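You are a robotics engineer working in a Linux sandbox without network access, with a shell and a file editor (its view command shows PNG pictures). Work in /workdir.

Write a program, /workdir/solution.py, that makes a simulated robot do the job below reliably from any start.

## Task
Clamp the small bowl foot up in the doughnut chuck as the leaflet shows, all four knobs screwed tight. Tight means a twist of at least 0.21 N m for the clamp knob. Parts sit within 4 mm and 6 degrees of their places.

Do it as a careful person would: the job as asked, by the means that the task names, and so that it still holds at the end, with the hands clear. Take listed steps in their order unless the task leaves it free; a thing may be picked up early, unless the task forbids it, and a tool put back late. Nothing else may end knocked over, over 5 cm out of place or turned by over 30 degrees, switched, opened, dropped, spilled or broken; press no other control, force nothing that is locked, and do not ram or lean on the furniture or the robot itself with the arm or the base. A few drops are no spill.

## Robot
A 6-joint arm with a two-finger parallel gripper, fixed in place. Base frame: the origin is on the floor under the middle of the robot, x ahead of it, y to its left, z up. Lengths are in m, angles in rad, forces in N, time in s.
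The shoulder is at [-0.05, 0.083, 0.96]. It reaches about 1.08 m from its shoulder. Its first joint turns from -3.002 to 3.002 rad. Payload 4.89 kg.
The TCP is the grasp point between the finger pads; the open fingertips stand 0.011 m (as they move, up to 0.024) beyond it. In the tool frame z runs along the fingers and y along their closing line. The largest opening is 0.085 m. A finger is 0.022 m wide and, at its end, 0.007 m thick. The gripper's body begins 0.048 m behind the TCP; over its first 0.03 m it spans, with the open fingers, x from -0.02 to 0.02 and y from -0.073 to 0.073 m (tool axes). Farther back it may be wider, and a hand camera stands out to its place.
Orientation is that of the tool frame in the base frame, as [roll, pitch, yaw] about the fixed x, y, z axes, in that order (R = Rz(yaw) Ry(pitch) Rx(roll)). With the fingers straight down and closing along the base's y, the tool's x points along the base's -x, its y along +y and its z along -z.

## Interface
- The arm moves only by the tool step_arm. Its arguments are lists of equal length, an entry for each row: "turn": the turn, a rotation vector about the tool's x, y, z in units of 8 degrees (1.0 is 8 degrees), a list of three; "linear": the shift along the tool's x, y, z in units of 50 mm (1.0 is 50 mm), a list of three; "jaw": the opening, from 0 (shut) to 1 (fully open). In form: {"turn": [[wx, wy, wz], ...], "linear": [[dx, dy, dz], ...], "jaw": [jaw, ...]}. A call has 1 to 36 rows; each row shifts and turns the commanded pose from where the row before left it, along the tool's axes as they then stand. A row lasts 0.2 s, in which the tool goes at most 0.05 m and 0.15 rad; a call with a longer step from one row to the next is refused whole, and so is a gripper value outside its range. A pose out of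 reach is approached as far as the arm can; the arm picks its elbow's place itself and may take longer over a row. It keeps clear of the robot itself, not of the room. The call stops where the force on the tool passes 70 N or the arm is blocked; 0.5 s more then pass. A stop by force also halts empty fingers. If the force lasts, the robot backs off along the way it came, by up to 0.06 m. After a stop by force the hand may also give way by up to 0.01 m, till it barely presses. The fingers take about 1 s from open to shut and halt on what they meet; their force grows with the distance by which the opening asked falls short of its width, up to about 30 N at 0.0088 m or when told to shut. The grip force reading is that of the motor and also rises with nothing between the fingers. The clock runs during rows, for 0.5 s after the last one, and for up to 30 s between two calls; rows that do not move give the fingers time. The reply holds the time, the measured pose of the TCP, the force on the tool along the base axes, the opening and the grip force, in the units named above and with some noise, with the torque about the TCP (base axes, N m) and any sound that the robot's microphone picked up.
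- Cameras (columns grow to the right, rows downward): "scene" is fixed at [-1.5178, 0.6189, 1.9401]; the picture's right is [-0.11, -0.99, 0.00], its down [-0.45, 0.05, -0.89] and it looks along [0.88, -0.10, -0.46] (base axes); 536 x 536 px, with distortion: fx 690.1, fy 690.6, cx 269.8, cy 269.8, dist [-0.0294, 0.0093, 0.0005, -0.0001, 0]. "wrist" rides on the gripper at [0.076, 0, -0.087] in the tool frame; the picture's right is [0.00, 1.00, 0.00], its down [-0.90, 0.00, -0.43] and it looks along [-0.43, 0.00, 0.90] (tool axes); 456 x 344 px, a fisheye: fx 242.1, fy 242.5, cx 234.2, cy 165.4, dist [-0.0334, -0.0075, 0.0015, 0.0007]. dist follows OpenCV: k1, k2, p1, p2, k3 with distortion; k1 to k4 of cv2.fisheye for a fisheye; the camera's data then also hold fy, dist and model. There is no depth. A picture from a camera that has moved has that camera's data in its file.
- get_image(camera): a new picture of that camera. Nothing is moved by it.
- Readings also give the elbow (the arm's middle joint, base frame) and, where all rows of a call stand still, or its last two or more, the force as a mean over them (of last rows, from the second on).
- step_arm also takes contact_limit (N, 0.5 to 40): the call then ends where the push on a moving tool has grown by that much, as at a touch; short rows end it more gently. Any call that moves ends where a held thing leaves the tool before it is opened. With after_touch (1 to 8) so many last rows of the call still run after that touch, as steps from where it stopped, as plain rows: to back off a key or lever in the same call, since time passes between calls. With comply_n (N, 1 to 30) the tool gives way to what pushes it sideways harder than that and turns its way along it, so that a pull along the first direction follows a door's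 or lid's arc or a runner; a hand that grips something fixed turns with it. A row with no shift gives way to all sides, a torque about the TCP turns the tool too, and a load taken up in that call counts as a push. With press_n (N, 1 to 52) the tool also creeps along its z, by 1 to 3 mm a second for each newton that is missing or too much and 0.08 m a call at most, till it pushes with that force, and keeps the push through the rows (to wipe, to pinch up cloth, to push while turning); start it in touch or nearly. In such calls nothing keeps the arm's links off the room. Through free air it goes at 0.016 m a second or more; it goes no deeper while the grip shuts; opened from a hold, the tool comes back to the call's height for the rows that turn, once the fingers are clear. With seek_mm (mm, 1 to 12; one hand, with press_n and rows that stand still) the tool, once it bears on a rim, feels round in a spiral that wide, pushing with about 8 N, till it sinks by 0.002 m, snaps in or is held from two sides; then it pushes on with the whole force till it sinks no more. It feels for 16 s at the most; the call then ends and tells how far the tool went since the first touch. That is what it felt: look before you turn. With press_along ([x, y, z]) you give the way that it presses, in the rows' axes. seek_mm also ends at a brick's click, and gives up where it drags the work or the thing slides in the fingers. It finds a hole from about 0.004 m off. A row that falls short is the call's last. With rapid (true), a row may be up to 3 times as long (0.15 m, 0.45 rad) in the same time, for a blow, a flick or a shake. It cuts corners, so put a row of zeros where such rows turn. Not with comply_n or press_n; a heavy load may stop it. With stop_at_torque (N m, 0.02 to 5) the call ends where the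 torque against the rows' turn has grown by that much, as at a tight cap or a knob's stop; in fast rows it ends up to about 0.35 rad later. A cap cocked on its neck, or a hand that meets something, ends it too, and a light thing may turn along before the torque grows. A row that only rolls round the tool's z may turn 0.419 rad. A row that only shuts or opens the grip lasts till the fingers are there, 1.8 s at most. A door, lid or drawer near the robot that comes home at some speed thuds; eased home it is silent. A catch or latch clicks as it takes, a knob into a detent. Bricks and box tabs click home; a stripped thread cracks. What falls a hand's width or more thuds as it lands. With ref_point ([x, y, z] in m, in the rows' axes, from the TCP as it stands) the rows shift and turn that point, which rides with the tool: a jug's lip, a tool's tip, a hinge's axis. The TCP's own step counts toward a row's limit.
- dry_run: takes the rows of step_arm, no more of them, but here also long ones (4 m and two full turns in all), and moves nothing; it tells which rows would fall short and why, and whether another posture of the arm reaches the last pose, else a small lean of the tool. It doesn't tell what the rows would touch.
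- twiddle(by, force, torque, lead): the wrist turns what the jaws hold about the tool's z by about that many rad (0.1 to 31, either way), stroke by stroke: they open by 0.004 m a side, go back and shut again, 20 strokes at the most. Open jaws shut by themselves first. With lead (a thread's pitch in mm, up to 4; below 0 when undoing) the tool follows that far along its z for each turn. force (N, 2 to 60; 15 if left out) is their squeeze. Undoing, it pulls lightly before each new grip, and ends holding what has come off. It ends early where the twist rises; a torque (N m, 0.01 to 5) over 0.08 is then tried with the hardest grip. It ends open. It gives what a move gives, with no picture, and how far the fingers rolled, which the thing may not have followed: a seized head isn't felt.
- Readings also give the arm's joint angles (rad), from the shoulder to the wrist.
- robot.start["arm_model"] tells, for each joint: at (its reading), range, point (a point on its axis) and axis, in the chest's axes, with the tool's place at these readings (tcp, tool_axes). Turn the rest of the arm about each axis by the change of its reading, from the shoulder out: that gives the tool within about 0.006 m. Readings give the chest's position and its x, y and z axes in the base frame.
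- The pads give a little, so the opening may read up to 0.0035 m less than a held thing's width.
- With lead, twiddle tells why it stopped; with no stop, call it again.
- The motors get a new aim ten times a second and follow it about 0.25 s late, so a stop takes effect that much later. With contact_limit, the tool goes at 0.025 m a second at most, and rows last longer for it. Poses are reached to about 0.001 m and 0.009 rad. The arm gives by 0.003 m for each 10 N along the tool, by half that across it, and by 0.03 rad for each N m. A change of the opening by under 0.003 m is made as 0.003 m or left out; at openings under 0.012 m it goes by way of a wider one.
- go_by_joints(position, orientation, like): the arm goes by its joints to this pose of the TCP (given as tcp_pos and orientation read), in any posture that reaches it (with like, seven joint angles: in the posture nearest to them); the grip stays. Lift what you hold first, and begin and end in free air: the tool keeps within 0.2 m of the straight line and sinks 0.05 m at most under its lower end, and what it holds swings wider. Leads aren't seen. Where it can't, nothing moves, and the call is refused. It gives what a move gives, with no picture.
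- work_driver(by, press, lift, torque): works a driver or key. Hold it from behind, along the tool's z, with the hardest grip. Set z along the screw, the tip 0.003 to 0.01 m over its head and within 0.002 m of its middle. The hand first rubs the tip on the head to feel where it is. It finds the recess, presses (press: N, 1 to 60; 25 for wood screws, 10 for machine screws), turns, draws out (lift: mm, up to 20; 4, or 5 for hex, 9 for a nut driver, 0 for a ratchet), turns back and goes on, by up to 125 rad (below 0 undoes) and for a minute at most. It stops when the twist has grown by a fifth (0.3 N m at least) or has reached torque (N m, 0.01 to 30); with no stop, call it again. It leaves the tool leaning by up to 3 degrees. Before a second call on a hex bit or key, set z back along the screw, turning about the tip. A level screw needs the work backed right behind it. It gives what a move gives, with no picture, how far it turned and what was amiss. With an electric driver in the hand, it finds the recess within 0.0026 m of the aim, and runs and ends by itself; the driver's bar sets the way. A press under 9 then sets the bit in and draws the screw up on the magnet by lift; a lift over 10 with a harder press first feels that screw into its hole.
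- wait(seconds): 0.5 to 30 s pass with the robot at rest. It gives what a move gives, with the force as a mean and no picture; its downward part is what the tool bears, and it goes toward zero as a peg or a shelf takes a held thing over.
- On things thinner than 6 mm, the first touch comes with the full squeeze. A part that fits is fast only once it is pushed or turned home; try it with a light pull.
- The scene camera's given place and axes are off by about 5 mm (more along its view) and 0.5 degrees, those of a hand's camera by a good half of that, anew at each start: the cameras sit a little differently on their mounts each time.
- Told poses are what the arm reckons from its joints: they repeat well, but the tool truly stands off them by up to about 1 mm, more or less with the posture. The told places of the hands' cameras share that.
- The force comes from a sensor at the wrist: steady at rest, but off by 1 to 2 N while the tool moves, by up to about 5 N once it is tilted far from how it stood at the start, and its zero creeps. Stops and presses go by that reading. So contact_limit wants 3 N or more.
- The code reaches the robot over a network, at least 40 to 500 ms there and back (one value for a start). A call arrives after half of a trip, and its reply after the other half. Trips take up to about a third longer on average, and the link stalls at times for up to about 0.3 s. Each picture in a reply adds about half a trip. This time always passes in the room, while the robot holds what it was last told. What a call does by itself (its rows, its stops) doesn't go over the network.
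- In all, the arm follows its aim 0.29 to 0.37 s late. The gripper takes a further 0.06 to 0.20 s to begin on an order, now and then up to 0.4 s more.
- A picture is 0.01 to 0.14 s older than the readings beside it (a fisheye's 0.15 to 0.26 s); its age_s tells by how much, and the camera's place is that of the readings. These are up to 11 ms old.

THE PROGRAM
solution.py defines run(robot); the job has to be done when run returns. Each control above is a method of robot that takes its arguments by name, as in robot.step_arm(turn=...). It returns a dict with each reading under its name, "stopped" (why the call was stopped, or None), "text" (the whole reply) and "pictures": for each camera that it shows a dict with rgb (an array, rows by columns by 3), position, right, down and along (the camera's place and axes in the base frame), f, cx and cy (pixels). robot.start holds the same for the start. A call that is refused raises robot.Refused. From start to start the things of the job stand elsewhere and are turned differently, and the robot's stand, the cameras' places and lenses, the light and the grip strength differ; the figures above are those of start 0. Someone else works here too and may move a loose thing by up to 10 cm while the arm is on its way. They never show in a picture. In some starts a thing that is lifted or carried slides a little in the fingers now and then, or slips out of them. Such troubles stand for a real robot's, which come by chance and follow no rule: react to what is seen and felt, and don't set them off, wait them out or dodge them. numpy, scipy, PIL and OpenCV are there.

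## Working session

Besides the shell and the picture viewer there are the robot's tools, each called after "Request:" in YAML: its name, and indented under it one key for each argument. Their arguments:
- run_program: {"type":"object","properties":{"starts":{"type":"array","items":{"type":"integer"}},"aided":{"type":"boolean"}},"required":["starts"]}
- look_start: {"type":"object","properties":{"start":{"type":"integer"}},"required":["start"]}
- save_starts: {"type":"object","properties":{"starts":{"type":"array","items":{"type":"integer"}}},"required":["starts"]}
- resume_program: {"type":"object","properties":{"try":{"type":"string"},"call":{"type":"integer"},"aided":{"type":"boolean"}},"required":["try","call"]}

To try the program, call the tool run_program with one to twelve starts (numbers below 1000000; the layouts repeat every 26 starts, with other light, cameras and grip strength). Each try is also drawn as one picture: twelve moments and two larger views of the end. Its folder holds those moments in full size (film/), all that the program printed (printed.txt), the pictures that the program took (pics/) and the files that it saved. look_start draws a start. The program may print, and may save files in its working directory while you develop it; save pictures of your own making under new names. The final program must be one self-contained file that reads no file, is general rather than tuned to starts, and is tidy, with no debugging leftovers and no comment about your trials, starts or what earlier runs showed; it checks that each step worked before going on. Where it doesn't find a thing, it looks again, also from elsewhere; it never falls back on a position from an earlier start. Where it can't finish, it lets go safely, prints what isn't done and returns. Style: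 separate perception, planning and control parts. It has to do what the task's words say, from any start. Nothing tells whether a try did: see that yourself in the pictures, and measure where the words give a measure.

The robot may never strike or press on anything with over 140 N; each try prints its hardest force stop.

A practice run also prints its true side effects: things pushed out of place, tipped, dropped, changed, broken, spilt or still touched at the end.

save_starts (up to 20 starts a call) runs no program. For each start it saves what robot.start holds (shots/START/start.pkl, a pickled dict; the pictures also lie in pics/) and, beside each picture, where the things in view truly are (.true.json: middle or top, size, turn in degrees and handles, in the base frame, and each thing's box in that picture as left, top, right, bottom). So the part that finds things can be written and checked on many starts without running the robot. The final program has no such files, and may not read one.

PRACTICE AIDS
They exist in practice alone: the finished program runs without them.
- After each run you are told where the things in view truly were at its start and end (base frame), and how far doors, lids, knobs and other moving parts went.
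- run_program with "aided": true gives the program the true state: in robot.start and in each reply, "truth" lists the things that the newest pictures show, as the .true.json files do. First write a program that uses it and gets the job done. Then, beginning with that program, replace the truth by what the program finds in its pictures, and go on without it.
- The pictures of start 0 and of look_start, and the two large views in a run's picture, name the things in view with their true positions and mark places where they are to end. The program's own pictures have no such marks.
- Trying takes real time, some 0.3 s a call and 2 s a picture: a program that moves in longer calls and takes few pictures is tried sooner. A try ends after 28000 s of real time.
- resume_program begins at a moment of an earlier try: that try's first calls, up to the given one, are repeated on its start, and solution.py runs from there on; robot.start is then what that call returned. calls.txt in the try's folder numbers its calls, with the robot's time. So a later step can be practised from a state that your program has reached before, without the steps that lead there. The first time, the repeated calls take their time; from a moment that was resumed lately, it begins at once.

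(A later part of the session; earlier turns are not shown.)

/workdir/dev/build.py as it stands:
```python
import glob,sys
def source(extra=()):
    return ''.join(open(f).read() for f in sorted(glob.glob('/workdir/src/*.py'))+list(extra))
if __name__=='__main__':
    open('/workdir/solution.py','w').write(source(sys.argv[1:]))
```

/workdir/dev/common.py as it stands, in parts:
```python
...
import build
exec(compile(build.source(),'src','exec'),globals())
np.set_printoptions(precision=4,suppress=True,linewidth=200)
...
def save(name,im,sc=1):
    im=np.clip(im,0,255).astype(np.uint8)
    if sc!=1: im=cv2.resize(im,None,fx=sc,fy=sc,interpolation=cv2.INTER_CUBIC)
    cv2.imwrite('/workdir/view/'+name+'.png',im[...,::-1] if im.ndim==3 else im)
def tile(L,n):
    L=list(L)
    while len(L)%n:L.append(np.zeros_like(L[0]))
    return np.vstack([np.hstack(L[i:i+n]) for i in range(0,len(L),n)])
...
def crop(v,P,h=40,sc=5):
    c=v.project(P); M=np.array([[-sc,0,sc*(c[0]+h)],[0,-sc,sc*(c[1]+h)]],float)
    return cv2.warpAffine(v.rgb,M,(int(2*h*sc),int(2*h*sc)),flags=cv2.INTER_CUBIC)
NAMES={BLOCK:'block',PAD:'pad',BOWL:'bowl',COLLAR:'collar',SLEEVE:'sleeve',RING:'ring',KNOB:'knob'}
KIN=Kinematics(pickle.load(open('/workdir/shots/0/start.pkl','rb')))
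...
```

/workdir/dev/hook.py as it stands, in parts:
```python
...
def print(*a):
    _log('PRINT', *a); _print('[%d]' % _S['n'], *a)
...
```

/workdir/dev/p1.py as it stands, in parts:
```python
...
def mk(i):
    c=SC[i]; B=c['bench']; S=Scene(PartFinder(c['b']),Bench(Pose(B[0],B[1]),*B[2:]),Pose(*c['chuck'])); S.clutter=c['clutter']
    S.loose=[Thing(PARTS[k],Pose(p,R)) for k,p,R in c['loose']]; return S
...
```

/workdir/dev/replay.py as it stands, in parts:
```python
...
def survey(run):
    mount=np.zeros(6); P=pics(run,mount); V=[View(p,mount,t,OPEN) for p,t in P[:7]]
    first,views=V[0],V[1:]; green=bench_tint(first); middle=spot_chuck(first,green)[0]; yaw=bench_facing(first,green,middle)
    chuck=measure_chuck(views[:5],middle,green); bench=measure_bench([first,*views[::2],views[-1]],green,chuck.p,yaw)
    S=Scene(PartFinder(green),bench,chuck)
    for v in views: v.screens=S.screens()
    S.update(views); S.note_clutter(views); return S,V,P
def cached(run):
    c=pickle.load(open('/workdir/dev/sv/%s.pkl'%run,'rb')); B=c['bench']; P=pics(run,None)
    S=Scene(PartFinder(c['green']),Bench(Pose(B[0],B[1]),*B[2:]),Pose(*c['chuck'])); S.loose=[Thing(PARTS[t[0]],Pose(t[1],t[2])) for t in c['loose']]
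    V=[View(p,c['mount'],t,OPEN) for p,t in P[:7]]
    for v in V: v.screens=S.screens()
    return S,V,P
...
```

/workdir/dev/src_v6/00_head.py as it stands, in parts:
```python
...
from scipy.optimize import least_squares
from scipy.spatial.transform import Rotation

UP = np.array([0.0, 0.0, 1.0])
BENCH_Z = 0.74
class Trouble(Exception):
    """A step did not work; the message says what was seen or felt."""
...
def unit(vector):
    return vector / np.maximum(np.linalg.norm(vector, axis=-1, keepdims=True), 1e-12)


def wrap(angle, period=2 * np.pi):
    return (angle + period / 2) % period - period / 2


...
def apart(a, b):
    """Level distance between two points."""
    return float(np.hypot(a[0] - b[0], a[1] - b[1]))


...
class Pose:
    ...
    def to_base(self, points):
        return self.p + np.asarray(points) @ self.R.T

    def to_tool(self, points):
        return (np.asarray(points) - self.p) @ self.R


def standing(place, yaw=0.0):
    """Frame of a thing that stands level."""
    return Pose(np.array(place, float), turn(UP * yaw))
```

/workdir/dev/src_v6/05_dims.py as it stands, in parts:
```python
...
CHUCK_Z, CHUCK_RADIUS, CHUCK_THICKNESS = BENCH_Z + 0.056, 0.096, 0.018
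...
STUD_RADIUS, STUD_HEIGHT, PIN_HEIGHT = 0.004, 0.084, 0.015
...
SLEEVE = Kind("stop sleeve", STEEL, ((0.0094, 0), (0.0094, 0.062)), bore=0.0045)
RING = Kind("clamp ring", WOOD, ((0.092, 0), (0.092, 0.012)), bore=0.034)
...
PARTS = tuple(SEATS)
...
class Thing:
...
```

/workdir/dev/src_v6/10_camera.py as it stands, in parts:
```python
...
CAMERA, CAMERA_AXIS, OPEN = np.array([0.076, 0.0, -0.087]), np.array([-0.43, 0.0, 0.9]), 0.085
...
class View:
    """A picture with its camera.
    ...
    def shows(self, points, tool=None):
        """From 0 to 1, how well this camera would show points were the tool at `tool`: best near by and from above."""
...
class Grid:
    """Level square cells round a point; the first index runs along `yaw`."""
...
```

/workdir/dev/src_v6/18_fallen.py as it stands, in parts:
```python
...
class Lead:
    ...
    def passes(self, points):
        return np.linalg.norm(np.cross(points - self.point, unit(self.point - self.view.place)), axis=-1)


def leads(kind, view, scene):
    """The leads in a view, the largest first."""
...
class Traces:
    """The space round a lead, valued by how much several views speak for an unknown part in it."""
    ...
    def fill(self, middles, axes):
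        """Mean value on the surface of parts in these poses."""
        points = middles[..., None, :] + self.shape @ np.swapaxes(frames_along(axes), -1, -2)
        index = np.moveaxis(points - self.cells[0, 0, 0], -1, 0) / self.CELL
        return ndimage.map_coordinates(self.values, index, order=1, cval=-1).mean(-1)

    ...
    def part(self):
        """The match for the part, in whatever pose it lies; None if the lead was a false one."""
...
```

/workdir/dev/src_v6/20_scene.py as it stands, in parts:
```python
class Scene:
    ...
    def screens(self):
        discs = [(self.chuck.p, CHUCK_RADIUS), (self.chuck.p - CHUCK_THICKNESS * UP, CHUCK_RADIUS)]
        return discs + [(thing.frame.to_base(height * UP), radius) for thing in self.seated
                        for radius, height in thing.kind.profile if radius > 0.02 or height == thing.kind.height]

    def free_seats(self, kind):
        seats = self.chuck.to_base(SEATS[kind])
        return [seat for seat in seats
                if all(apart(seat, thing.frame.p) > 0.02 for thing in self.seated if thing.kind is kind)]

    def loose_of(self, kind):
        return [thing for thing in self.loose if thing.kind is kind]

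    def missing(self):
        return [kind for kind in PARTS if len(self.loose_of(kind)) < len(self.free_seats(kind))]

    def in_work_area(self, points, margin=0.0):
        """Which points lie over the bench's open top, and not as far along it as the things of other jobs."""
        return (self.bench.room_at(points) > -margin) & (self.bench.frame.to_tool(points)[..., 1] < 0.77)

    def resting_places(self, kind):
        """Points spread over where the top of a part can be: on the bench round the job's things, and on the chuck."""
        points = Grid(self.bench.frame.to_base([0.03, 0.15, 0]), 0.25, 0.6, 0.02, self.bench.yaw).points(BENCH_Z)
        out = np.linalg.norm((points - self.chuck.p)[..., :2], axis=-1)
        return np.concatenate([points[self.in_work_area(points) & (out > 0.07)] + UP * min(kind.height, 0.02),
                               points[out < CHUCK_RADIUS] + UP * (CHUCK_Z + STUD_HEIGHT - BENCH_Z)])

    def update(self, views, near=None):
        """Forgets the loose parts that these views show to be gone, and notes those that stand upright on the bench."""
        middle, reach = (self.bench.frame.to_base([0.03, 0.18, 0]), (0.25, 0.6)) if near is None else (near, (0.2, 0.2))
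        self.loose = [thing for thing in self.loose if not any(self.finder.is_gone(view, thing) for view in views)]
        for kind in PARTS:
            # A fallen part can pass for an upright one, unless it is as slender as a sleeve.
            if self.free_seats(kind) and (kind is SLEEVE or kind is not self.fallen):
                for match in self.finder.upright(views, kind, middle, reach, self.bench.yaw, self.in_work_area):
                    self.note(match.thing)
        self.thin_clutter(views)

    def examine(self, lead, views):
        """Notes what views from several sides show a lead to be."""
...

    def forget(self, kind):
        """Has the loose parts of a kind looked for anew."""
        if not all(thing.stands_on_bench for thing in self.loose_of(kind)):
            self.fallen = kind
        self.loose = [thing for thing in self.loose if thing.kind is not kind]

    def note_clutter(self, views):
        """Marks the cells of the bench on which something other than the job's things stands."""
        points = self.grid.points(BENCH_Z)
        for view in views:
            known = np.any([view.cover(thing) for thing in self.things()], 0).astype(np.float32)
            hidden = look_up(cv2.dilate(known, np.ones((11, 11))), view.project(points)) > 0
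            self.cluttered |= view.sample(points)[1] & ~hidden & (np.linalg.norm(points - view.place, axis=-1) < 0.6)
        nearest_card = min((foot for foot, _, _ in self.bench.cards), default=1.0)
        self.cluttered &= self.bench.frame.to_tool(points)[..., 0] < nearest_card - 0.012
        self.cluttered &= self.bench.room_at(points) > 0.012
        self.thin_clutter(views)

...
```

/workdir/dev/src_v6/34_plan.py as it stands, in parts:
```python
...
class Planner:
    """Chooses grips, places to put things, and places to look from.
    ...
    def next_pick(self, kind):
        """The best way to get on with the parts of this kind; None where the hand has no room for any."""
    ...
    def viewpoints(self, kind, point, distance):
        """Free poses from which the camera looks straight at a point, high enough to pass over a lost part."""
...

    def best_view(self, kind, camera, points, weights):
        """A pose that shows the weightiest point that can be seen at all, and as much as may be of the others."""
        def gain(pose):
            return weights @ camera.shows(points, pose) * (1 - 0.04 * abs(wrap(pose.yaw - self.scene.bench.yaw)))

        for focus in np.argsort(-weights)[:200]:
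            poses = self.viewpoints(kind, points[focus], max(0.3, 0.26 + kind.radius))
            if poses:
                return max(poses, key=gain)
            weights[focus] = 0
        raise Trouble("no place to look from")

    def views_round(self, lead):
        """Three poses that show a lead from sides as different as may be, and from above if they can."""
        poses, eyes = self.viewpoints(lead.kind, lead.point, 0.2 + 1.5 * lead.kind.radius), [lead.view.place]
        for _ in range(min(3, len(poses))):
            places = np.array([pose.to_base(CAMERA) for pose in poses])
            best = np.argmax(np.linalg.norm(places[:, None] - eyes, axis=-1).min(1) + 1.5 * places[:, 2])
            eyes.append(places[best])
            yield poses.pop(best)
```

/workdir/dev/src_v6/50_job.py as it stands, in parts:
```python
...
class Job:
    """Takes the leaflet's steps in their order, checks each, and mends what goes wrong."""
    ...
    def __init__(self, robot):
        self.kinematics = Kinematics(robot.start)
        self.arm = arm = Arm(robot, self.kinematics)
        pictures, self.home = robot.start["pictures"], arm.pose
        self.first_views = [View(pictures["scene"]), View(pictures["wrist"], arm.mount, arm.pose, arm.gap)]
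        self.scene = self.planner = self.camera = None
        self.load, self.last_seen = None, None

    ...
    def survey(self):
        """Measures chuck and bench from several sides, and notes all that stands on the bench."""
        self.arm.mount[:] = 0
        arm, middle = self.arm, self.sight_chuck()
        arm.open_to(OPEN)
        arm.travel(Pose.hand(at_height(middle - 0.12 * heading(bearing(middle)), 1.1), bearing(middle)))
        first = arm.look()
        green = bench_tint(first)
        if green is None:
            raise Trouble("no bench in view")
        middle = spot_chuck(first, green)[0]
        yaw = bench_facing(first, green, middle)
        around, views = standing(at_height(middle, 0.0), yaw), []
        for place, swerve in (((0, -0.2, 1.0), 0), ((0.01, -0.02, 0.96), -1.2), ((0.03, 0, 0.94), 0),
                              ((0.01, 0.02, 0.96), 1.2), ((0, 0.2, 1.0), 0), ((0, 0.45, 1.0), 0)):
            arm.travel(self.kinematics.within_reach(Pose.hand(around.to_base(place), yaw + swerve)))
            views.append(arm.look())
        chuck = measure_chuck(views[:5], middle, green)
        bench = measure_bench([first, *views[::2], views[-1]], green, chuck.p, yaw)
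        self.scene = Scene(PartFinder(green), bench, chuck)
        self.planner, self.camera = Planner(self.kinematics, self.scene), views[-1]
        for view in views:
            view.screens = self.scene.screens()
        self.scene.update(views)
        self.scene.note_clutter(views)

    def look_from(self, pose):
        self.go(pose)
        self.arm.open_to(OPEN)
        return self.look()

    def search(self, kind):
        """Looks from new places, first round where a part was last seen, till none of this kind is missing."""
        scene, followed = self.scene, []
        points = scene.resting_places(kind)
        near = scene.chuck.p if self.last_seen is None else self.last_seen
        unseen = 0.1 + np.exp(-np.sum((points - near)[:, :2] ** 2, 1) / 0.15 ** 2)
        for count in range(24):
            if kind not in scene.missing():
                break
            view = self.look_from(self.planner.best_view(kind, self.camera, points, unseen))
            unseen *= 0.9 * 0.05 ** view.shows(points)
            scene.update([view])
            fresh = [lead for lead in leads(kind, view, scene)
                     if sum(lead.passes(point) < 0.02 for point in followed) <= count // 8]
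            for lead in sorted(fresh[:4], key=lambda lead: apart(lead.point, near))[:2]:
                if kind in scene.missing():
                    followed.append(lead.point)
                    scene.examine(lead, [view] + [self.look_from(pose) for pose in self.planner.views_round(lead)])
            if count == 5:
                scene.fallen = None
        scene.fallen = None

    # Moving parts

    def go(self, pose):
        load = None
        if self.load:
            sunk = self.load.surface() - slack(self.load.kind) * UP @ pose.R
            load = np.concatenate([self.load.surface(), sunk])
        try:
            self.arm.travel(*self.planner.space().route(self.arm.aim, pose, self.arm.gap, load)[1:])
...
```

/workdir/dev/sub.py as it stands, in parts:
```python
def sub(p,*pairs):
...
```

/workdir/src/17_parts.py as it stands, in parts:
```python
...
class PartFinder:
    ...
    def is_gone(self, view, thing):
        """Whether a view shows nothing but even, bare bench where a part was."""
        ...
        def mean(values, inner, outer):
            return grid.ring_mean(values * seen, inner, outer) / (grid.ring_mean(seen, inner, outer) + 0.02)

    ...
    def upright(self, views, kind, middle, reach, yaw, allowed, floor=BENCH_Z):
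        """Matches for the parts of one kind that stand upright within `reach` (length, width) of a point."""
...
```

```bash
cd /workdir && export OMP_NUM_THREADS=1 OPENBLAS_NUM_THREADS=1 && python3 - <<'E'
exec(open('dev/sub.py').read())
sub('src/00_head.py',"from scipy.spatial.transform import Rotation\n","from scipy.spatial.distance import cdist\nfrom scipy.spatial.transform import Rotation\n")
sub('src/20_scene.py',
('    def resting_places','    def update'),
'''    def resting_places(self, kind):
        """Points spread over where the top of a part can be: on the bench round the job's things, and on the chuck."""
        points = Grid(self.bench.frame.to_base([0.03, 0.15, 0]), 0.25, 0.6, 0.02, self.bench.yaw).points(BENCH_Z)
        out = np.linalg.norm((points - self.chuck.p)[..., :2], axis=-1)
        tops = (2 * kind.radius, kind.height) if kind is SLEEVE else (min(kind.height, 0.02),)
        return np.concatenate([points[self.in_work_area(points, -0.005) & (out > 0.07)] + UP * top for top in tops]
                              + [points[out < CHUCK_RADIUS] + UP * (CHUCK_Z + STUD_HEIGHT - BENCH_Z)])

''',
('    def forget','    def note_clutter'),
'''    def forget(self, kind):
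        """Has the loose parts of a kind looked for anew, and with them all that were not seen to stand upright."""
        if not all(thing.stands_on_bench for thing in self.loose_of(kind)):
            self.fallen = kind
        self.loose = [thing for thing in self.loose if thing.kind is not kind and thing.stands_on_bench]

''',
'''        self.loose = [thing for thing in self.loose if not any(self.finder.is_gone(view, thing) for view in views)]
''','''        self.loose = [thing for thing in self.loose
                      if self.free_seats(thing.kind) and not any(self.finder.is_gone(view, thing) for view in views)]
''')
sub('src/34_plan.py',
('    def best_view','    def views_round'),
'''    def best_view(self, kind, camera, points, weights):
        """A pose that shows the thick of the weighted points, as far as it can be seen, and many of the others."""
        def gain(pose):
            return weights @ camera.shows(points, pose) * (1 - 0.04 * abs(wrap(pose.yaw - self.scene.bench.yaw)))

        crowding = (cdist(points, points) < 0.07) @ weights
        for focus in np.argsort(-weights * crowding)[:200]:
            poses = [pose for pose in self.viewpoints(kind, points[focus], max(0.3, 0.26 + kind.radius))
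                     if camera.shows(points[[focus]], pose)[0] > 0.3]
            weights[focus] = 0
            if poses:
                return max(poses, key=gain)
        raise Trouble("no place to look from")

''')
sub('src/50_job.py',
"self.scene = self.planner = self.camera = None","self.scene = self.planner = self.overview = None",
"self.planner, self.camera = Planner(self.kinematics, self.scene), views[-1]","self.planner, self.overview = Planner(self.kinematics, self.scene), views",
('    def search','    # Moving parts'),
'''    def search(self, kind):
        """Looks from new places till none of this kind is missing.

        It begins where a part was last seen, or else with what the survey left out.
        """
        scene, followed = self.scene, []
        points, upright_only = scene.resting_places(kind), 0 if scene.fallen is kind else 8
        if self.last_seen is None:
            near, unseen = scene.chuck.p, 0.05 + np.prod([1 - view.shows(points) for view in self.overview], 0)
        else:
            near, unseen = self.last_seen, 0.1 + np.exp(-np.sum((points - self.last_seen)[:, :2] ** 2, 1) / 0.15 ** 2)
        for count in range(24):
            if kind not in scene.missing():
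                break
            view = self.look_from(self.planner.best_view(kind, self.overview[0], points, unseen))
            unseen *= 0.9 * 0.05 ** view.shows(points)
            scene.update([view])
            fresh = [lead for lead in (leads(kind, view, scene) if count >= upright_only else ())
                     if sum(lead.passes(point) < 0.02 for point in followed) <= count // 8]
            for lead in sorted(fresh[:4], key=lambda lead: apart(lead.point, near))[:2]:
                if kind in scene.missing():
                    followed.append(lead.point)
                    scene.examine(lead, [view] + [self.look_from(pose) for pose in self.planner.views_round(lead)])
            if count == 5:
                scene.fallen = None
        scene.fallen = None

''')
E
cat > dev/e9.py <<'E'
exec(open('/workdir/dev/replay.py').read().split("if __name__")[0])
exec(open('/workdir/dev/p1.py').read().split("if __name__")[0].split('\n',1)[1])
import os
runs=['022_start52','022_start53','023_start57','039_start5211','024_start66','039_start5215','039_start5219','036_start179','036_start180','039_start5220'][int(sys.argv[1])::2]
for run in runs:
    S,V,P=cached(run); lay=int(run.split('start')[1])%26; B=S.bench; cam=V[1]
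    T=[t for t in mk(lay).loose if all(apart(t.middle,q.middle)>0.012 for q in S.loose_of(t.kind))]
    Pl=Planner(KIN,S)
    for t in T:
        points=S.resting_places(t.kind); unseen=0.05+np.prod([1-v.shows(points) for v in V[1:]],0); out=[]; t0=time.time()
        top=t.frame.to_base(UP*t.kind.height)[None]
        for c in range(10):
            pose=Pl.best_view(t.kind,cam,points,unseen); unseen*=0.9*0.05**cam.shows(points,pose)
            ax=pose.R@unit(CAMERA_AXIS); e=pose.to_base(CAMERA); f=e+ax*(0.78-e[2])/ax[2]
            out.append('(%.2f,%.2f)%s'%(*B.frame.to_tool(f)[:2],'*%.1f'%cam.shows(top,pose)[0] if cam.shows(top,pose)[0]>0 else ''))
        print(lay,NAMES[t.kind],np.round(B.frame.to_tool(t.middle)[:2],2),len(points),'%.1fs'%(time.time()-t0),' '.join(out),flush=True)
E
(python3 dev/e9.py 0 > /tmp/a & python3 dev/e9.py 1 > /tmp/b; wait); sort -n /tmp/a /tmp/b
```

```text
0 sleeve [ 0.17 -0.31] 2300 0.5s (0.18,0.58) (0.20,-0.32)*1.0 (-0.16,-0.30) (-0.17,0.51) (0.20,0.31) (0.12,0.72) (0.08,-0.06)*0.9 (0.09,0.05) (-0.04,-0.10) (-0.19,0.22)
0 sleeve [-0.14 -0.23] 2300 0.5s (0.18,0.58) (0.20,-0.32) (-0.16,-0.30)*1.0 (-0.17,0.51) (0.20,0.31) (0.12,0.72) (0.08,-0.06) (0.09,0.05) (-0.04,-0.10)*1.0 (-0.19,0.22)
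1 sleeve [-0.17 -0.24] 2310 0.5s (0.18,0.58) (0.18,-0.32) (-0.17,0.53) (-0.18,-0.28)*1.0 (0.23,0.31) (0.12,0.72) (0.10,-0.02) (-0.05,0.09) (-0.04,-0.10) (0.05,0.09)
5 sleeve [ 0.23 -0.29] 2334 0.5s (0.18,-0.34)*0.8 (0.18,0.58) (-0.17,0.51) (-0.18,-0.28) (0.14,0.30) (0.09,0.05) (0.12,0.72) (0.05,-0.09) (-0.10,0.04) (-0.06,-0.10)
11 sleeve [ 0.12 -0.34] 2350 0.7s (0.18,-0.32)*1.0 (0.18,0.58) (-0.17,-0.28) (-0.17,0.51) (0.13,0.31) (0.12,0.72) (0.09,0.05) (-0.10,-0.03) (0.05,-0.09) (-0.06,-0.08)*0.4
14 sleeve [ 0.1  -0.35] 2300 0.5s (0.17,0.59) (0.18,-0.32)*1.0 (-0.16,0.53) (-0.18,-0.28) (0.22,0.32) (0.09,0.05) (-0.06,0.73) (0.05,-0.09) (-0.17,0.23) (-0.09,-0.05)
15 sleeve [-0.16 -0.31] 2310 0.5s (0.15,0.57) (0.16,-0.34) (0.23,0.33) (-0.18,-0.28)*1.0 (-0.14,0.72) (-0.16,0.42) (0.08,-0.06) (-0.01,0.11) (0.26,0.66) (0.09,0.05)
19 sleeve [-0.17 -0.35] 2308 0.5s (0.18,-0.32) (0.18,0.58) (-0.17,0.53) (-0.18,-0.28)*1.0 (0.23,0.31) (0.12,0.72) (0.10,-0.02) (-0.05,0.09) (-0.04,-0.10) (0.09,0.05)
20 sleeve [-0.03 -0.38] 2344 0.5s (0.18,-0.32)*0.9 (0.20,0.33) (0.09,0.70) (-0.17,-0.27) (-0.16,0.50) (0.24,0.45) (0.09,-0.05) (-0.05,0.09) (-0.20,-0.36)*1.0 (-0.03,0.75)
23 sleeve [-0.17 -0.33] 2350 0.5s (0.18,0.58) (0.20,-0.32) (-0.17,0.51) (-0.18,-0.28)*1.0 (0.16,0.30) (0.12,0.72) (0.09,0.05) (0.05,-0.09) (-0.10,0.04) (-0.06,-0.10)
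24 knob [-0.18  0.33] 1191 0.3s (0.18,-0.32) (0.18,0.56) (-0.15,0.71) (-0.18,-0.28) (-0.17,0.31)*1.0 (0.10,0.04) (-0.02,-0.10) (0.01,0.11) (0.16,0.30) (0.05,-0.09)
24 sleeve [ 0.08 -0.34] 2306 0.5s (0.18,0.58) (0.18,-0.32)*1.0 (-0.17,0.51) (-0.18,-0.28) (0.20,0.31) (0.12,0.72) (0.10,-0.02) (-0.05,0.09) (-0.04,-0.10) (0.09,0.05)
```

```bash
cd /workdir && export OMP_NUM_THREADS=1 OPENBLAS_NUM_THREADS=1 && python3 - <<'E'
exec(open('dev/sub.py').read())
sub('src/50_job.py',
('    def search','        for count in range(24)'),
'''    def likely_places(self, kind, points):
        """Middle of a search and weights for its points: round where a part was last seen, else the survey's gaps."""
        if self.last_seen is not None:
            return self.last_seen, 0.1 + np.exp(-np.sum((points - self.last_seen)[:, :2] ** 2, 1) / 0.15 ** 2)
        middle = np.mean([self.scene.chuck.p] + [thing.middle for thing in self.scene.loose_of(kind)], 0)
        gaps = np.prod([1 - view.shows(points) for view in self.overview], 0)
        return middle, (0.1 + gaps) / (0.2 + np.linalg.norm(points - middle, axis=1))

    def search(self, kind):
        """Looks from new places till none of this kind is missing; unless one fell, first only for upright ones."""
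        scene, followed = self.scene, []
        points, upright_only = scene.resting_places(kind), 0 if scene.fallen is kind else 8
        near, unseen = self.likely_places(kind, points)
''')
s=open('dev/e9.py').read().replace("unseen=0.05+np.prod([1-v.shows(points) for v in V[1:]],0);","j=Job.__new__(Job); j.scene=S; j.last_seen=None; j.overview=V[1:]; unseen=j.likely_places(t.kind,points)[1];")
open('dev/e9.py','w').write(s)
E
(python3 dev/e9.py 0 > /tmp/a & python3 dev/e9.py 1 > /tmp/b; wait); sort -n /tmp/a /tmp/b
cat > dev/e10.py <<'E'
exec(open('/workdir/dev/replay.py').read().split("if __name__")[0])
exec(open('/workdir/dev/p1.py').read().split("if __name__")[0].split('\n',1)[1])
import os
runs=sorted(os.path.basename(r) for r in glob.glob('/workdir/runs/03[79]_*'))[int(sys.argv[1])::2]
ims=[]
for run in runs:
    S,V,P=cached(run); lay=int(run.split('start')[1])%26; B=S.bench; T=mk(lay).loose_of(SLEEVE); out=[]
    for i,(p,t) in enumerate(P[7:],7):
        v=View(p,V[1].mount,t,OPEN); v.screens=S.screens()
        for m in S.finder.upright([v],SLEEVE,B.frame.to_base([0.03,0.18,0]),(0.25,0.6),B.yaw,S.in_work_area):
            if all(apart(m.thing.middle,q.middle)>0.012 for q in T):
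                out.append('%d(%.2f,%.2f)h%d'%(i,*B.frame.to_tool(m.thing.middle)[:2],m.hits))
                im=np.ascontiguousarray(np.clip(crop(v,m.thing.frame.to_base(UP*.062),32,2.5)*1.3,0,255).astype(np.uint8)); cv2.putText(im,'%s %d'%(run[-4:],i),(3,14),0,0.5,(255,255,0)); ims.append(im)
    print(run,len(P),' '.join(out),flush=True)
if ims: save('e10_'+sys.argv[1],tile(ims[:60],10))
E
time (python3 dev/e10.py 0 > /tmp/a & python3 dev/e10.py 1 > /tmp/b; wait); sort /tmp/a /tmp/b
```

```text
0 sleeve [ 0.17 -0.31] 2300 0.5s (-0.16,-0.28)*0.9 (0.20,-0.30)*1.0 (0.05,-0.09) (-0.09,-0.05) (0.20,0.34) (0.05,0.09) (-0.17,0.29) (0.16,0.62) (-0.06,-0.10) (0.09,0.05)
0 sleeve [-0.14 -0.23] 2300 0.6s (-0.16,-0.28)*1.0 (0.20,-0.30) (0.05,-0.09)*1.0 (-0.09,-0.05)*0.1 (0.20,0.34) (0.05,0.09) (-0.17,0.29) (0.16,0.62) (-0.06,-0.10)*1.0 (0.09,0.05)
1 sleeve [-0.17 -0.24] 2310 0.6s (0.18,-0.34) (-0.18,-0.28)*1.0 (0.09,-0.05) (0.20,0.34) (0.05,0.09) (-0.04,-0.10) (-0.17,0.31) (0.10,-0.02) (0.16,0.62) (0.05,-0.09)
5 sleeve [ 0.23 -0.29] 2334 0.6s (-0.18,-0.28) (0.20,-0.32)*0.9 (-0.05,-0.09) (0.10,-0.02) (0.20,0.33) (-0.10,0.04) (-0.04,-0.10) (-0.16,0.30) (0.05,-0.09) (0.08,0.70)
11 sleeve [ 0.12 -0.34] 2350 0.7s (-0.16,-0.26) (0.20,-0.34)*1.0 (-0.06,-0.08)*0.4 (0.09,-0.05) (0.20,0.33) (-0.05,0.09) (-0.16,0.32) (0.09,-0.05) (0.09,0.71) (0.09,0.05)
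14 sleeve [ 0.1  -0.35] 2300 0.5s (0.16,-0.32)*1.0 (-0.14,-0.28) (0.05,-0.09) (0.20,0.33) (-0.09,-0.05) (-0.17,0.29) (-0.04,0.10) (-0.06,-0.10) (0.05,0.09) (0.08,0.70)
15 sleeve [-0.16 -0.31] 2310 0.5s (0.16,-0.36) (-0.16,-0.28)*1.0 (0.09,-0.05) (0.19,0.33) (-0.06,-0.10) (-0.04,0.10) (0.07,0.09) (0.05,0.69) (0.12,0.62) (-0.17,0.41)
19 sleeve [-0.17 -0.35] 2308 0.6s (0.18,-0.30) (0.05,-0.09) (-0.18,-0.28)*1.0 (0.20,0.34) (0.09,0.05) (-0.09,-0.05) (-0.17,0.31) (0.16,0.62) (-0.04,-0.10) (-0.18,0.70)
20 sleeve [-0.03 -0.38] 2344 0.5s (0.16,-0.34)*1.0 (-0.17,-0.27) (0.09,-0.05) (0.20,0.33) (-0.04,-0.10) (-0.16,0.30) (-0.18,-0.36)*0.9 (-0.05,0.09) (0.05,-0.09) (0.08,0.70)
23 sleeve [-0.17 -0.33] 2350 0.5s (-0.18,-0.28)*1.0 (0.20,-0.32) (-0.00,-0.10)*0.8 (-0.10,0.02) (-0.04,-0.10) (0.20,0.35) (-0.17,0.29) (0.05,0.09) (0.08,0.70) (0.09,0.05)
24 knob [-0.18  0.33] 1191 0.3s (-0.06,0.08) (0.20,0.33) (-0.17,0.31)*1.0 (-0.09,-0.05) (0.09,-0.05) (-0.01,0.11) (0.18,-0.32) (0.06,0.70) (-0.18,-0.32) (-0.04,-0.10)
24 sleeve [ 0.08 -0.34] 2306 0.5s (-0.18,-0.28)*1.0 (0.20,-0.32)*1.0 (-0.06,-0.08)*0.5 (0.10,-0.02) (0.20,0.33) (-0.10,0.04) (-0.06,-0.10) (-0.17,0.29) (0.08,0.70) (0.05,0.09)
037_start2600 87 
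037_start2601 68 
037_start2602 57 
037_start2603 66 38(0.14,-0.05)h37 41(0.05,-0.14)h35
037_start2604 69 42(-0.04,-0.18)h56
037_start2605 70 42(0.07,-0.08)h33
037_start2606 60 37(0.06,-0.19)h42 38(0.06,-0.19)h49
037_start2607 72 
037_start2608 41 
037_start2609 57 
037_start2610 63 
037_start2611 85 45(-0.09,-0.30)h57
039_start5206 73 
039_start5208 57 
039_start5211 72 
039_start5212 57 
039_start5213 59 
039_start5214 71 44(-0.10,0.01)h32
039_start5215 66 41(-0.10,0.13)h21
039_start5216 64 
039_start5217 61 33(-0.02,0.10)h30
039_start5218 62 
039_start5219 84 50(0.10,0.02)h32
039_start5220 122 107(-0.03,0.09)h31 111(-0.06,0.02)h34 112(-0.06,0.02)h36 113(-0.06,0.02)h34 115(-0.06,0.02)h32 118(-0.06,0.02)h35 121(-0.06,0.02)h32
real	3m42.657s
user	6m55.679s
sys	0m12.826s
```

```bash
cd /workdir && python3 -c "
import cv2,numpy as np
a=cv2.imread('view/e10_0.png');b=cv2.imread('view/e10_1.png');cv2.imwrite('view/e10.png',np.vstack([a,b]))"
```

```text
(no output)
```

View /workdir/view/e10.png

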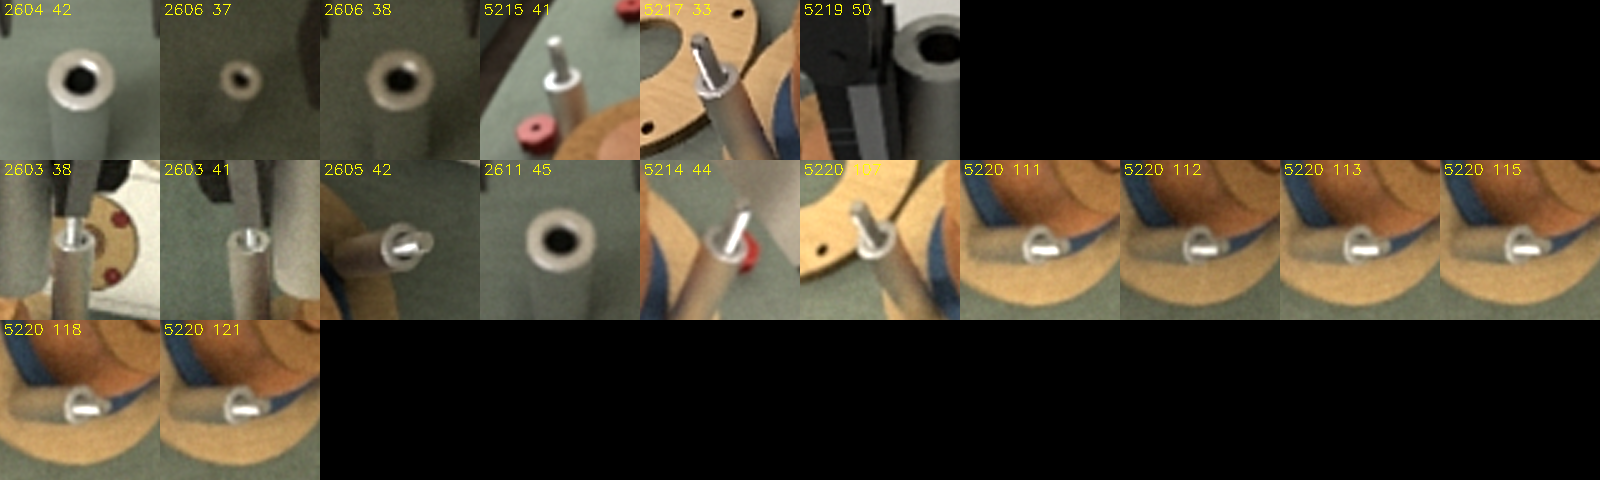

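```bash
cd /workdir && export OMP_NUM_THREADS=1 OPENBLAS_NUM_THREADS=1 && cat > dev/e11.py <<'E'
exec(open('/workdir/dev/replay.py').read().split("if __name__")[0])
run='039_start5220'
S,V,P=cached(run); B=S.bench; mount=V[1].mount
def view(i):
    v=View(P[i][0],mount,P[i][1],OPEN); v.screens=S.screens(); return v
ims=[]
for base,rest in ((7,(8,9)),(15,(16,17,18)),(21,(22,23,24)),(33,(34,35,36)),(47,(48,49,50)),(53,(54,55,56)),(53,(57,58,59)),(63,(64,65,66)),(68,(69,70,71)),(73,(74,75,76)),(73,(77,78,79))):
    v=view(base); L=leads(SLEEVE,v,S); t=P[rest[0]][0]; c=np.array(t['position']); a=np.array(t['along']); f=c+a*(0.75-c[2])/a[2]
    if not L: print(base,'no leads'); continue
    l=min(L,key=lambda l:apart(l.point,f)); n0=list(S.loose); vs=[v]+[view(i) for i in rest]
    tr=Traces(l,vs,S); m=tr.part()
    S.examine(l,vs); new=[q for q in S.loose if q not in n0]
    print(base,len(L),np.round(B.frame.to_tool(l.point),2),'%.3f'%apart(l.point,f),'traces',m and (m.hits,round(m.share,2),round(float(tr.fill(m.thing.middle,m.thing.frame.R[:,2])),2)),[(q.kind.name,np.round(B.frame.to_tool(q.middle),3).tolist(),round(np.degrees(q.tilt))) for q in new])
    ims+=[np.clip(crop(x,l.point,50,2),0,255) for x in (vs+[vs[0]])[:4]]
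    S.loose=n0
save('e11',tile(ims,8))
E
python3 dev/e11.py
```

```text
7 2 [0.18 0.27 0.01] 0.001 traces None []
15 no leads
21 2 [ 0.17 -0.22  0.01] 0.450 traces None []
33 2 [ 0.17 -0.22  0.01] 0.448 traces None []
47 no leads
53 4 [-0.09  0.62  0.01] 0.009 traces None []
53 4 [-0.12  0.68  0.01] 0.002 traces None []
63 2 [ 0.16 -0.22  0.01] 0.474 traces (21, 0.55, 0.32) []
68 2 [-0.03  0.15  0.01] 0.107 traces None [('clamp knob', [-0.105, 0.3, 0.009], 0)]
73 4 [-0.09  0.62  0.01] 0.001 traces None []
73 4 [-0.12  0.68  0.01] 0.000 traces None []
```

View /workdir/view/e11.png

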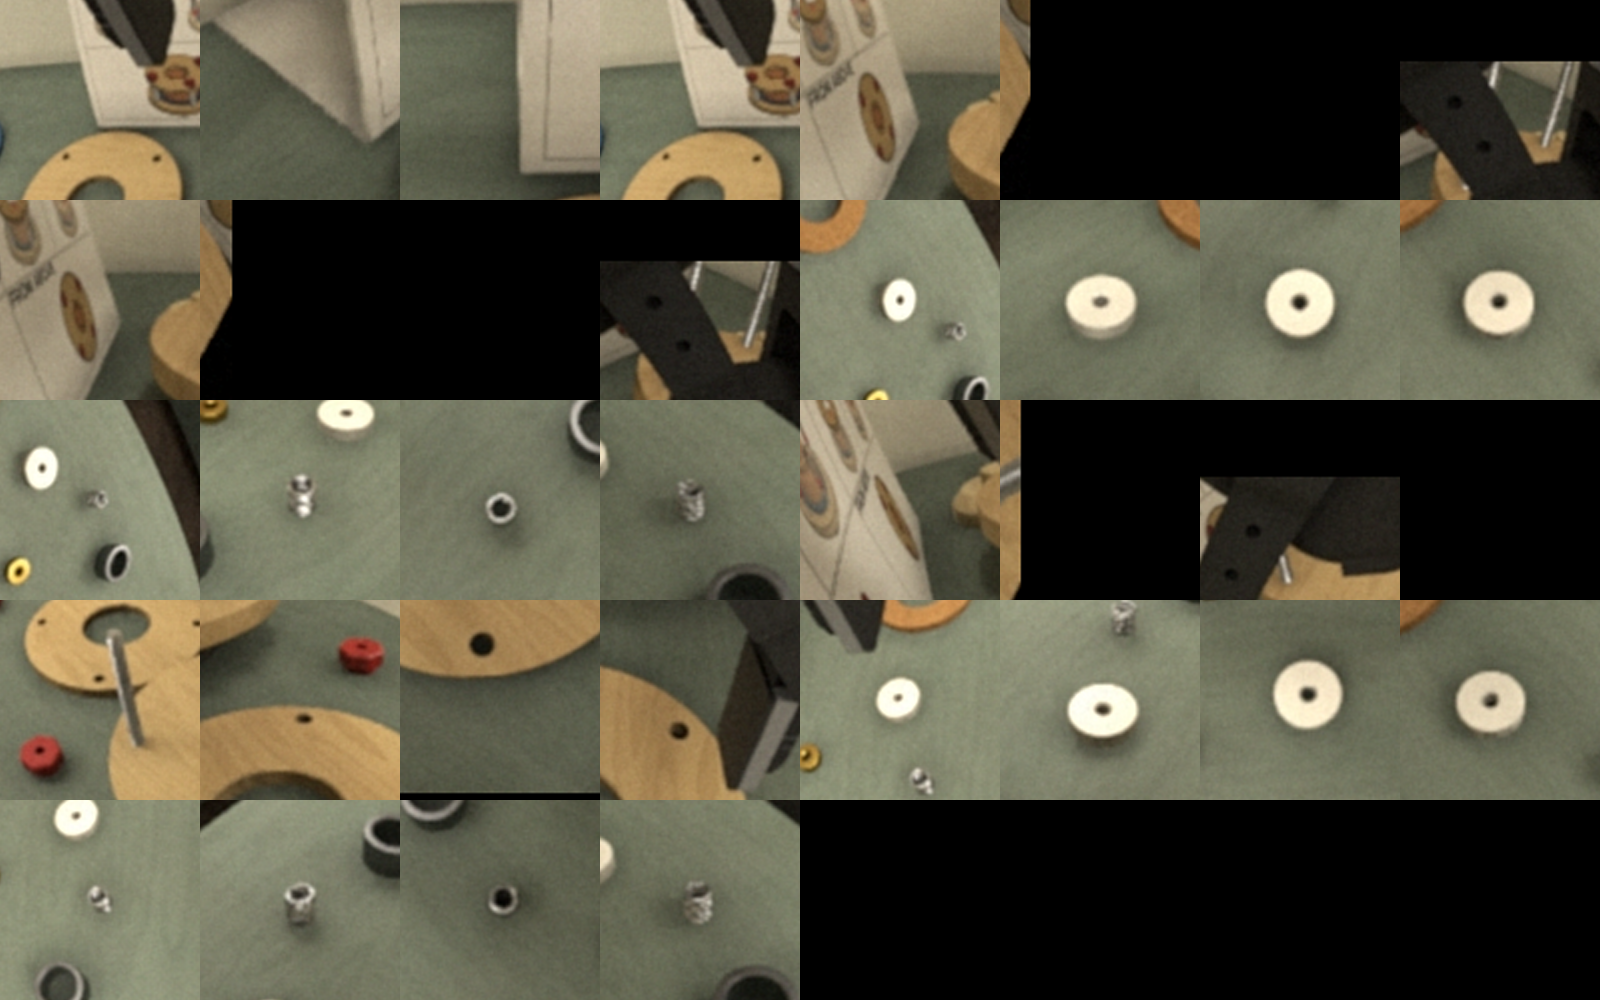

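```bash
cd /workdir && export OMP_NUM_THREADS=1 OPENBLAS_NUM_THREADS=1 && cat > dev/e12.py <<'E'
exec(open('/workdir/dev/replay.py').read().split("if __name__")[0])
run='039_start5220'
S,V,P=survey(run); B=S.bench; mount=V[1].mount
print(B.low,B.high,B.cards,[(np.round(B.frame.to_tool(c[0])[:2],3).tolist(),round(c[1],3),round(c[2],3)) for c in S.clutter])
def view(i):
    v=View(P[i][0],mount,P[i][1],OPEN); v.screens=S.screens(); return v
def show(): print([(NAMES[q.kind],np.round(B.frame.to_tool(q.middle)[:2],3).tolist()) for q in S.loose])
show()
for i in range(7,85):
    if i in (45,46): continue
    n0=list(S.loose); S.update([view(i)])
    if S.loose!=n0: print(i,'+',[(NAMES[q.kind],np.round(B.frame.to_tool(q.middle)[:2],3).tolist()) for q in S.loose if q not in n0],'-',[(NAMES[q.kind],np.round(B.frame.to_tool(q.middle)[:2],3).tolist()) for q in n0 if q not in S.loose])
show()
for k in PARTS[:5]:
    S.seated+=[Thing(k,standing(s)) for s in S.free_seats(k)]
S.forget(RING); S.update([view(121)]); show()
Pl=Planner(KIN,S); pk=Pl.next_pick(RING); print(pk and (Pl.least,pk.seats_it,pk.cost,np.degrees(pk.lean)))
save('e12',tile([P[i][0]['rgb'] for i in (15,16,47,48,111,121)],3))
E
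python3 dev/e12.py
```

```text
[-0.2 -0.4] [0.265 0.985] [(np.float64(0.13999999999999999), np.float64(-0.17), np.float64(0.26499999999999996)), (np.float64(0.14500000000000005), np.float64(0.6449999999999999), np.float64(0.94))] [([-0.115, 0.684], 0.01, 0.031), ([-0.098, 0.744], 0.026, 0.108), ([-0.086, 0.624], 0.018, 0.07), ([-0.024, 0.669], 0.018, 0.068), ([0.001, 0.733], 0.018, 0.072), ([0.077, 0.662], 0.064, 0.16), ([0.083, 0.861], 0.053, 0.16)]
[('block', [0.058, -0.14]), ('pad', [0.093, 0.461]), ('bowl', [-0.084, -0.135]), ('collar', [-0.078, 0.508]), ('sleeve', [-0.065, -0.332]), ('sleeve', [-0.062, -0.245]), ('sleeve', [-0.034, -0.383]), ('sleeve', [0.048, -0.265]), ('ring', [0.035, 0.225]), ('knob', [-0.168, 0.2]), ('knob', [-0.119, -0.015]), ('knob', [-0.102, 0.126]), ('knob', [-0.048, 0.368])]
47 + [('knob', [-0.104, 0.301])] - []
51 + [] - [('knob', [-0.12, -0.016])]
[('block', [0.058, -0.14]), ('pad', [0.094, 0.462]), ('bowl', [-0.084, -0.134]), ('collar', [-0.078, 0.509]), ('sleeve', [-0.065, -0.332]), ('sleeve', [-0.062, -0.245]), ('sleeve', [-0.034, -0.382]), ('sleeve', [0.048, -0.264]), ('ring', [0.036, 0.227]), ('knob', [-0.167, 0.203]), ('knob', [-0.099, 0.13]), ('knob', [-0.048, 0.368]), ('knob', [-0.105, 0.308])]
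[('knob', [-0.168, 0.199]), ('knob', [-0.102, 0.125]), ('knob', [-0.049, 0.369]), ('knob', [-0.105, 0.3]), ('ring', [0.035, 0.225])]
(0.001, True, np.float64(-0.006676559447175897), np.float64(0.0))
```

View /workdir/view/e12.png

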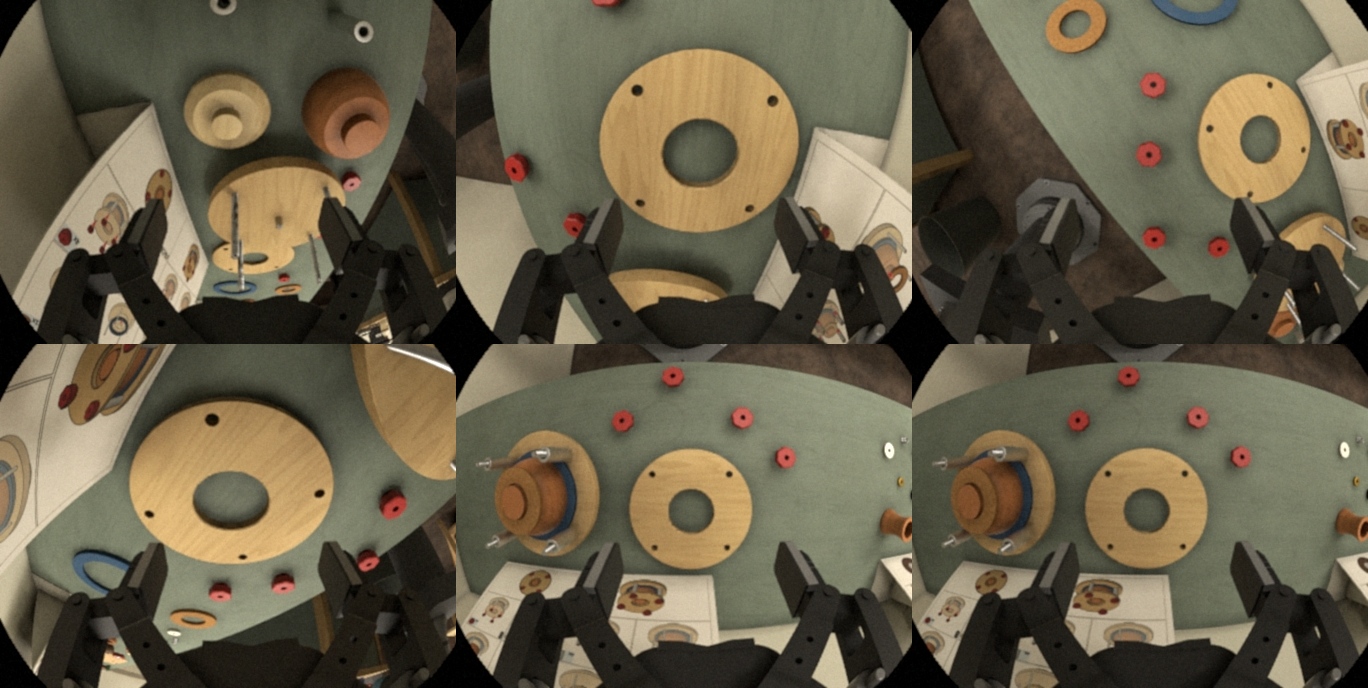

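```bash
cd /workdir && export OMP_NUM_THREADS=1 OPENBLAS_NUM_THREADS=1 && sed -i "s#exec(compile(build.source(),'src','exec'),globals())#import os\nexec(compile(open(os.environ['SRC']).read() if 'SRC' in os.environ else build.source(),'src','exec'),globals())#" dev/common.py && SRC=runs/039_start5220/solution.py python3 dev/e12.py
```

```text
[-0.2 -0.4] [0.265 0.985] [(np.float64(0.13999999999999999), np.float64(-0.17), np.float64(0.26499999999999996)), (np.float64(0.14500000000000005), np.float64(0.6449999999999999), np.float64(0.94))] [([-0.115, 0.684], 0.01, 0.031), ([-0.098, 0.744], 0.026, 0.108), ([-0.086, 0.624], 0.018, 0.07), ([-0.024, 0.669], 0.018, 0.068), ([0.001, 0.733], 0.018, 0.072), ([0.077, 0.662], 0.064, 0.16), ([0.083, 0.861], 0.053, 0.16)]
[('block', [0.058, -0.14]), ('pad', [0.093, 0.462]), ('bowl', [-0.084, -0.135]), ('collar', [-0.078, 0.508]), ('sleeve', [-0.065, -0.332]), ('sleeve', [-0.062, -0.245]), ('sleeve', [0.048, -0.265]), ('ring', [0.035, 0.225]), ('knob', [-0.168, 0.2]), ('knob', [-0.119, -0.015]), ('knob', [-0.102, 0.126]), ('knob', [-0.048, 0.368])]
47 + [('knob', [-0.104, 0.301])] - []
51 + [] - [('knob', [-0.12, -0.016])]
84 + [('sleeve', [-0.034, -0.382])] - []
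[('block', [0.058, -0.14]), ('pad', [0.094, 0.462]), ('bowl', [-0.084, -0.134]), ('collar', [-0.078, 0.509]), ('sleeve', [-0.065, -0.332]), ('sleeve', [-0.062, -0.245]), ('sleeve', [0.048, -0.264]), ('ring', [0.036, 0.227]), ('knob', [-0.167, 0.203]), ('knob', [-0.099, 0.13]), ('knob', [-0.048, 0.368]), ('knob', [-0.105, 0.308]), ('sleeve', [-0.034, -0.382])]
[('block', [0.058, -0.14]), ('bowl', [-0.084, -0.134]), ('collar', [-0.078, 0.509]), ('sleeve', [-0.065, -0.332]), ('sleeve', [-0.062, -0.245]), ('sleeve', [0.048, -0.264]), ('knob', [-0.168, 0.199]), ('knob', [-0.102, 0.125]), ('knob', [-0.049, 0.369]), ('knob', [-0.105, 0.3]), ('sleeve', [-0.034, -0.382]), ('ring', [0.035, 0.225])]
(0.001, True, np.float64(-0.006676559447175897), np.float64(0.0))
```

```bash
cd /workdir && export OMP_NUM_THREADS=1 OPENBLAS_NUM_THREADS=1 && cat > dev/e13.py <<'E'
exec(open('/workdir/dev/replay.py').read().split("if __name__")[0])
run='039_start5220'
S,V,P=survey(run); B=S.bench; mount=V[1].mount
def view(i):
    v=View(P[i][0],mount,P[i][1],OPEN); v.screens=S.screens(); return v
def f(L): return [(NAMES[q.kind],np.round(B.frame.to_tool(q.middle),3).tolist()) for q in L]
ims=[]
for ids,pt in (((7,8,9),(0.18,0.27)),((7,10),(0.01,0.05)),((10,11),(0.17,-0.18)),((7,11),(0.17,-0.18)),((7,12,13,14),(-0.06,0)),((7,10,11),(0.17,-0.18))):
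    n0=list(S.loose); vs=[view(i) for i in ids]; S.update(vs,B.frame.to_base([*pt,0.01]))
    print(ids,'+',f([q for q in S.loose if q not in n0]),'-',f([q for q in n0 if q not in S.loose]))
save('e13',tile([P[i][0]['rgb'] for i in range(7,15)],4))
E
SRC=runs/039_start5220/solution.py python3 dev/e13.py
```

```text
(7, 8, 9) + [] - []
(7, 10) + [] - []
(10, 11) + [] - []
(7, 11) + [] - []
(7, 12, 13, 14) + [] - []
(7, 10, 11) + [] - []
```

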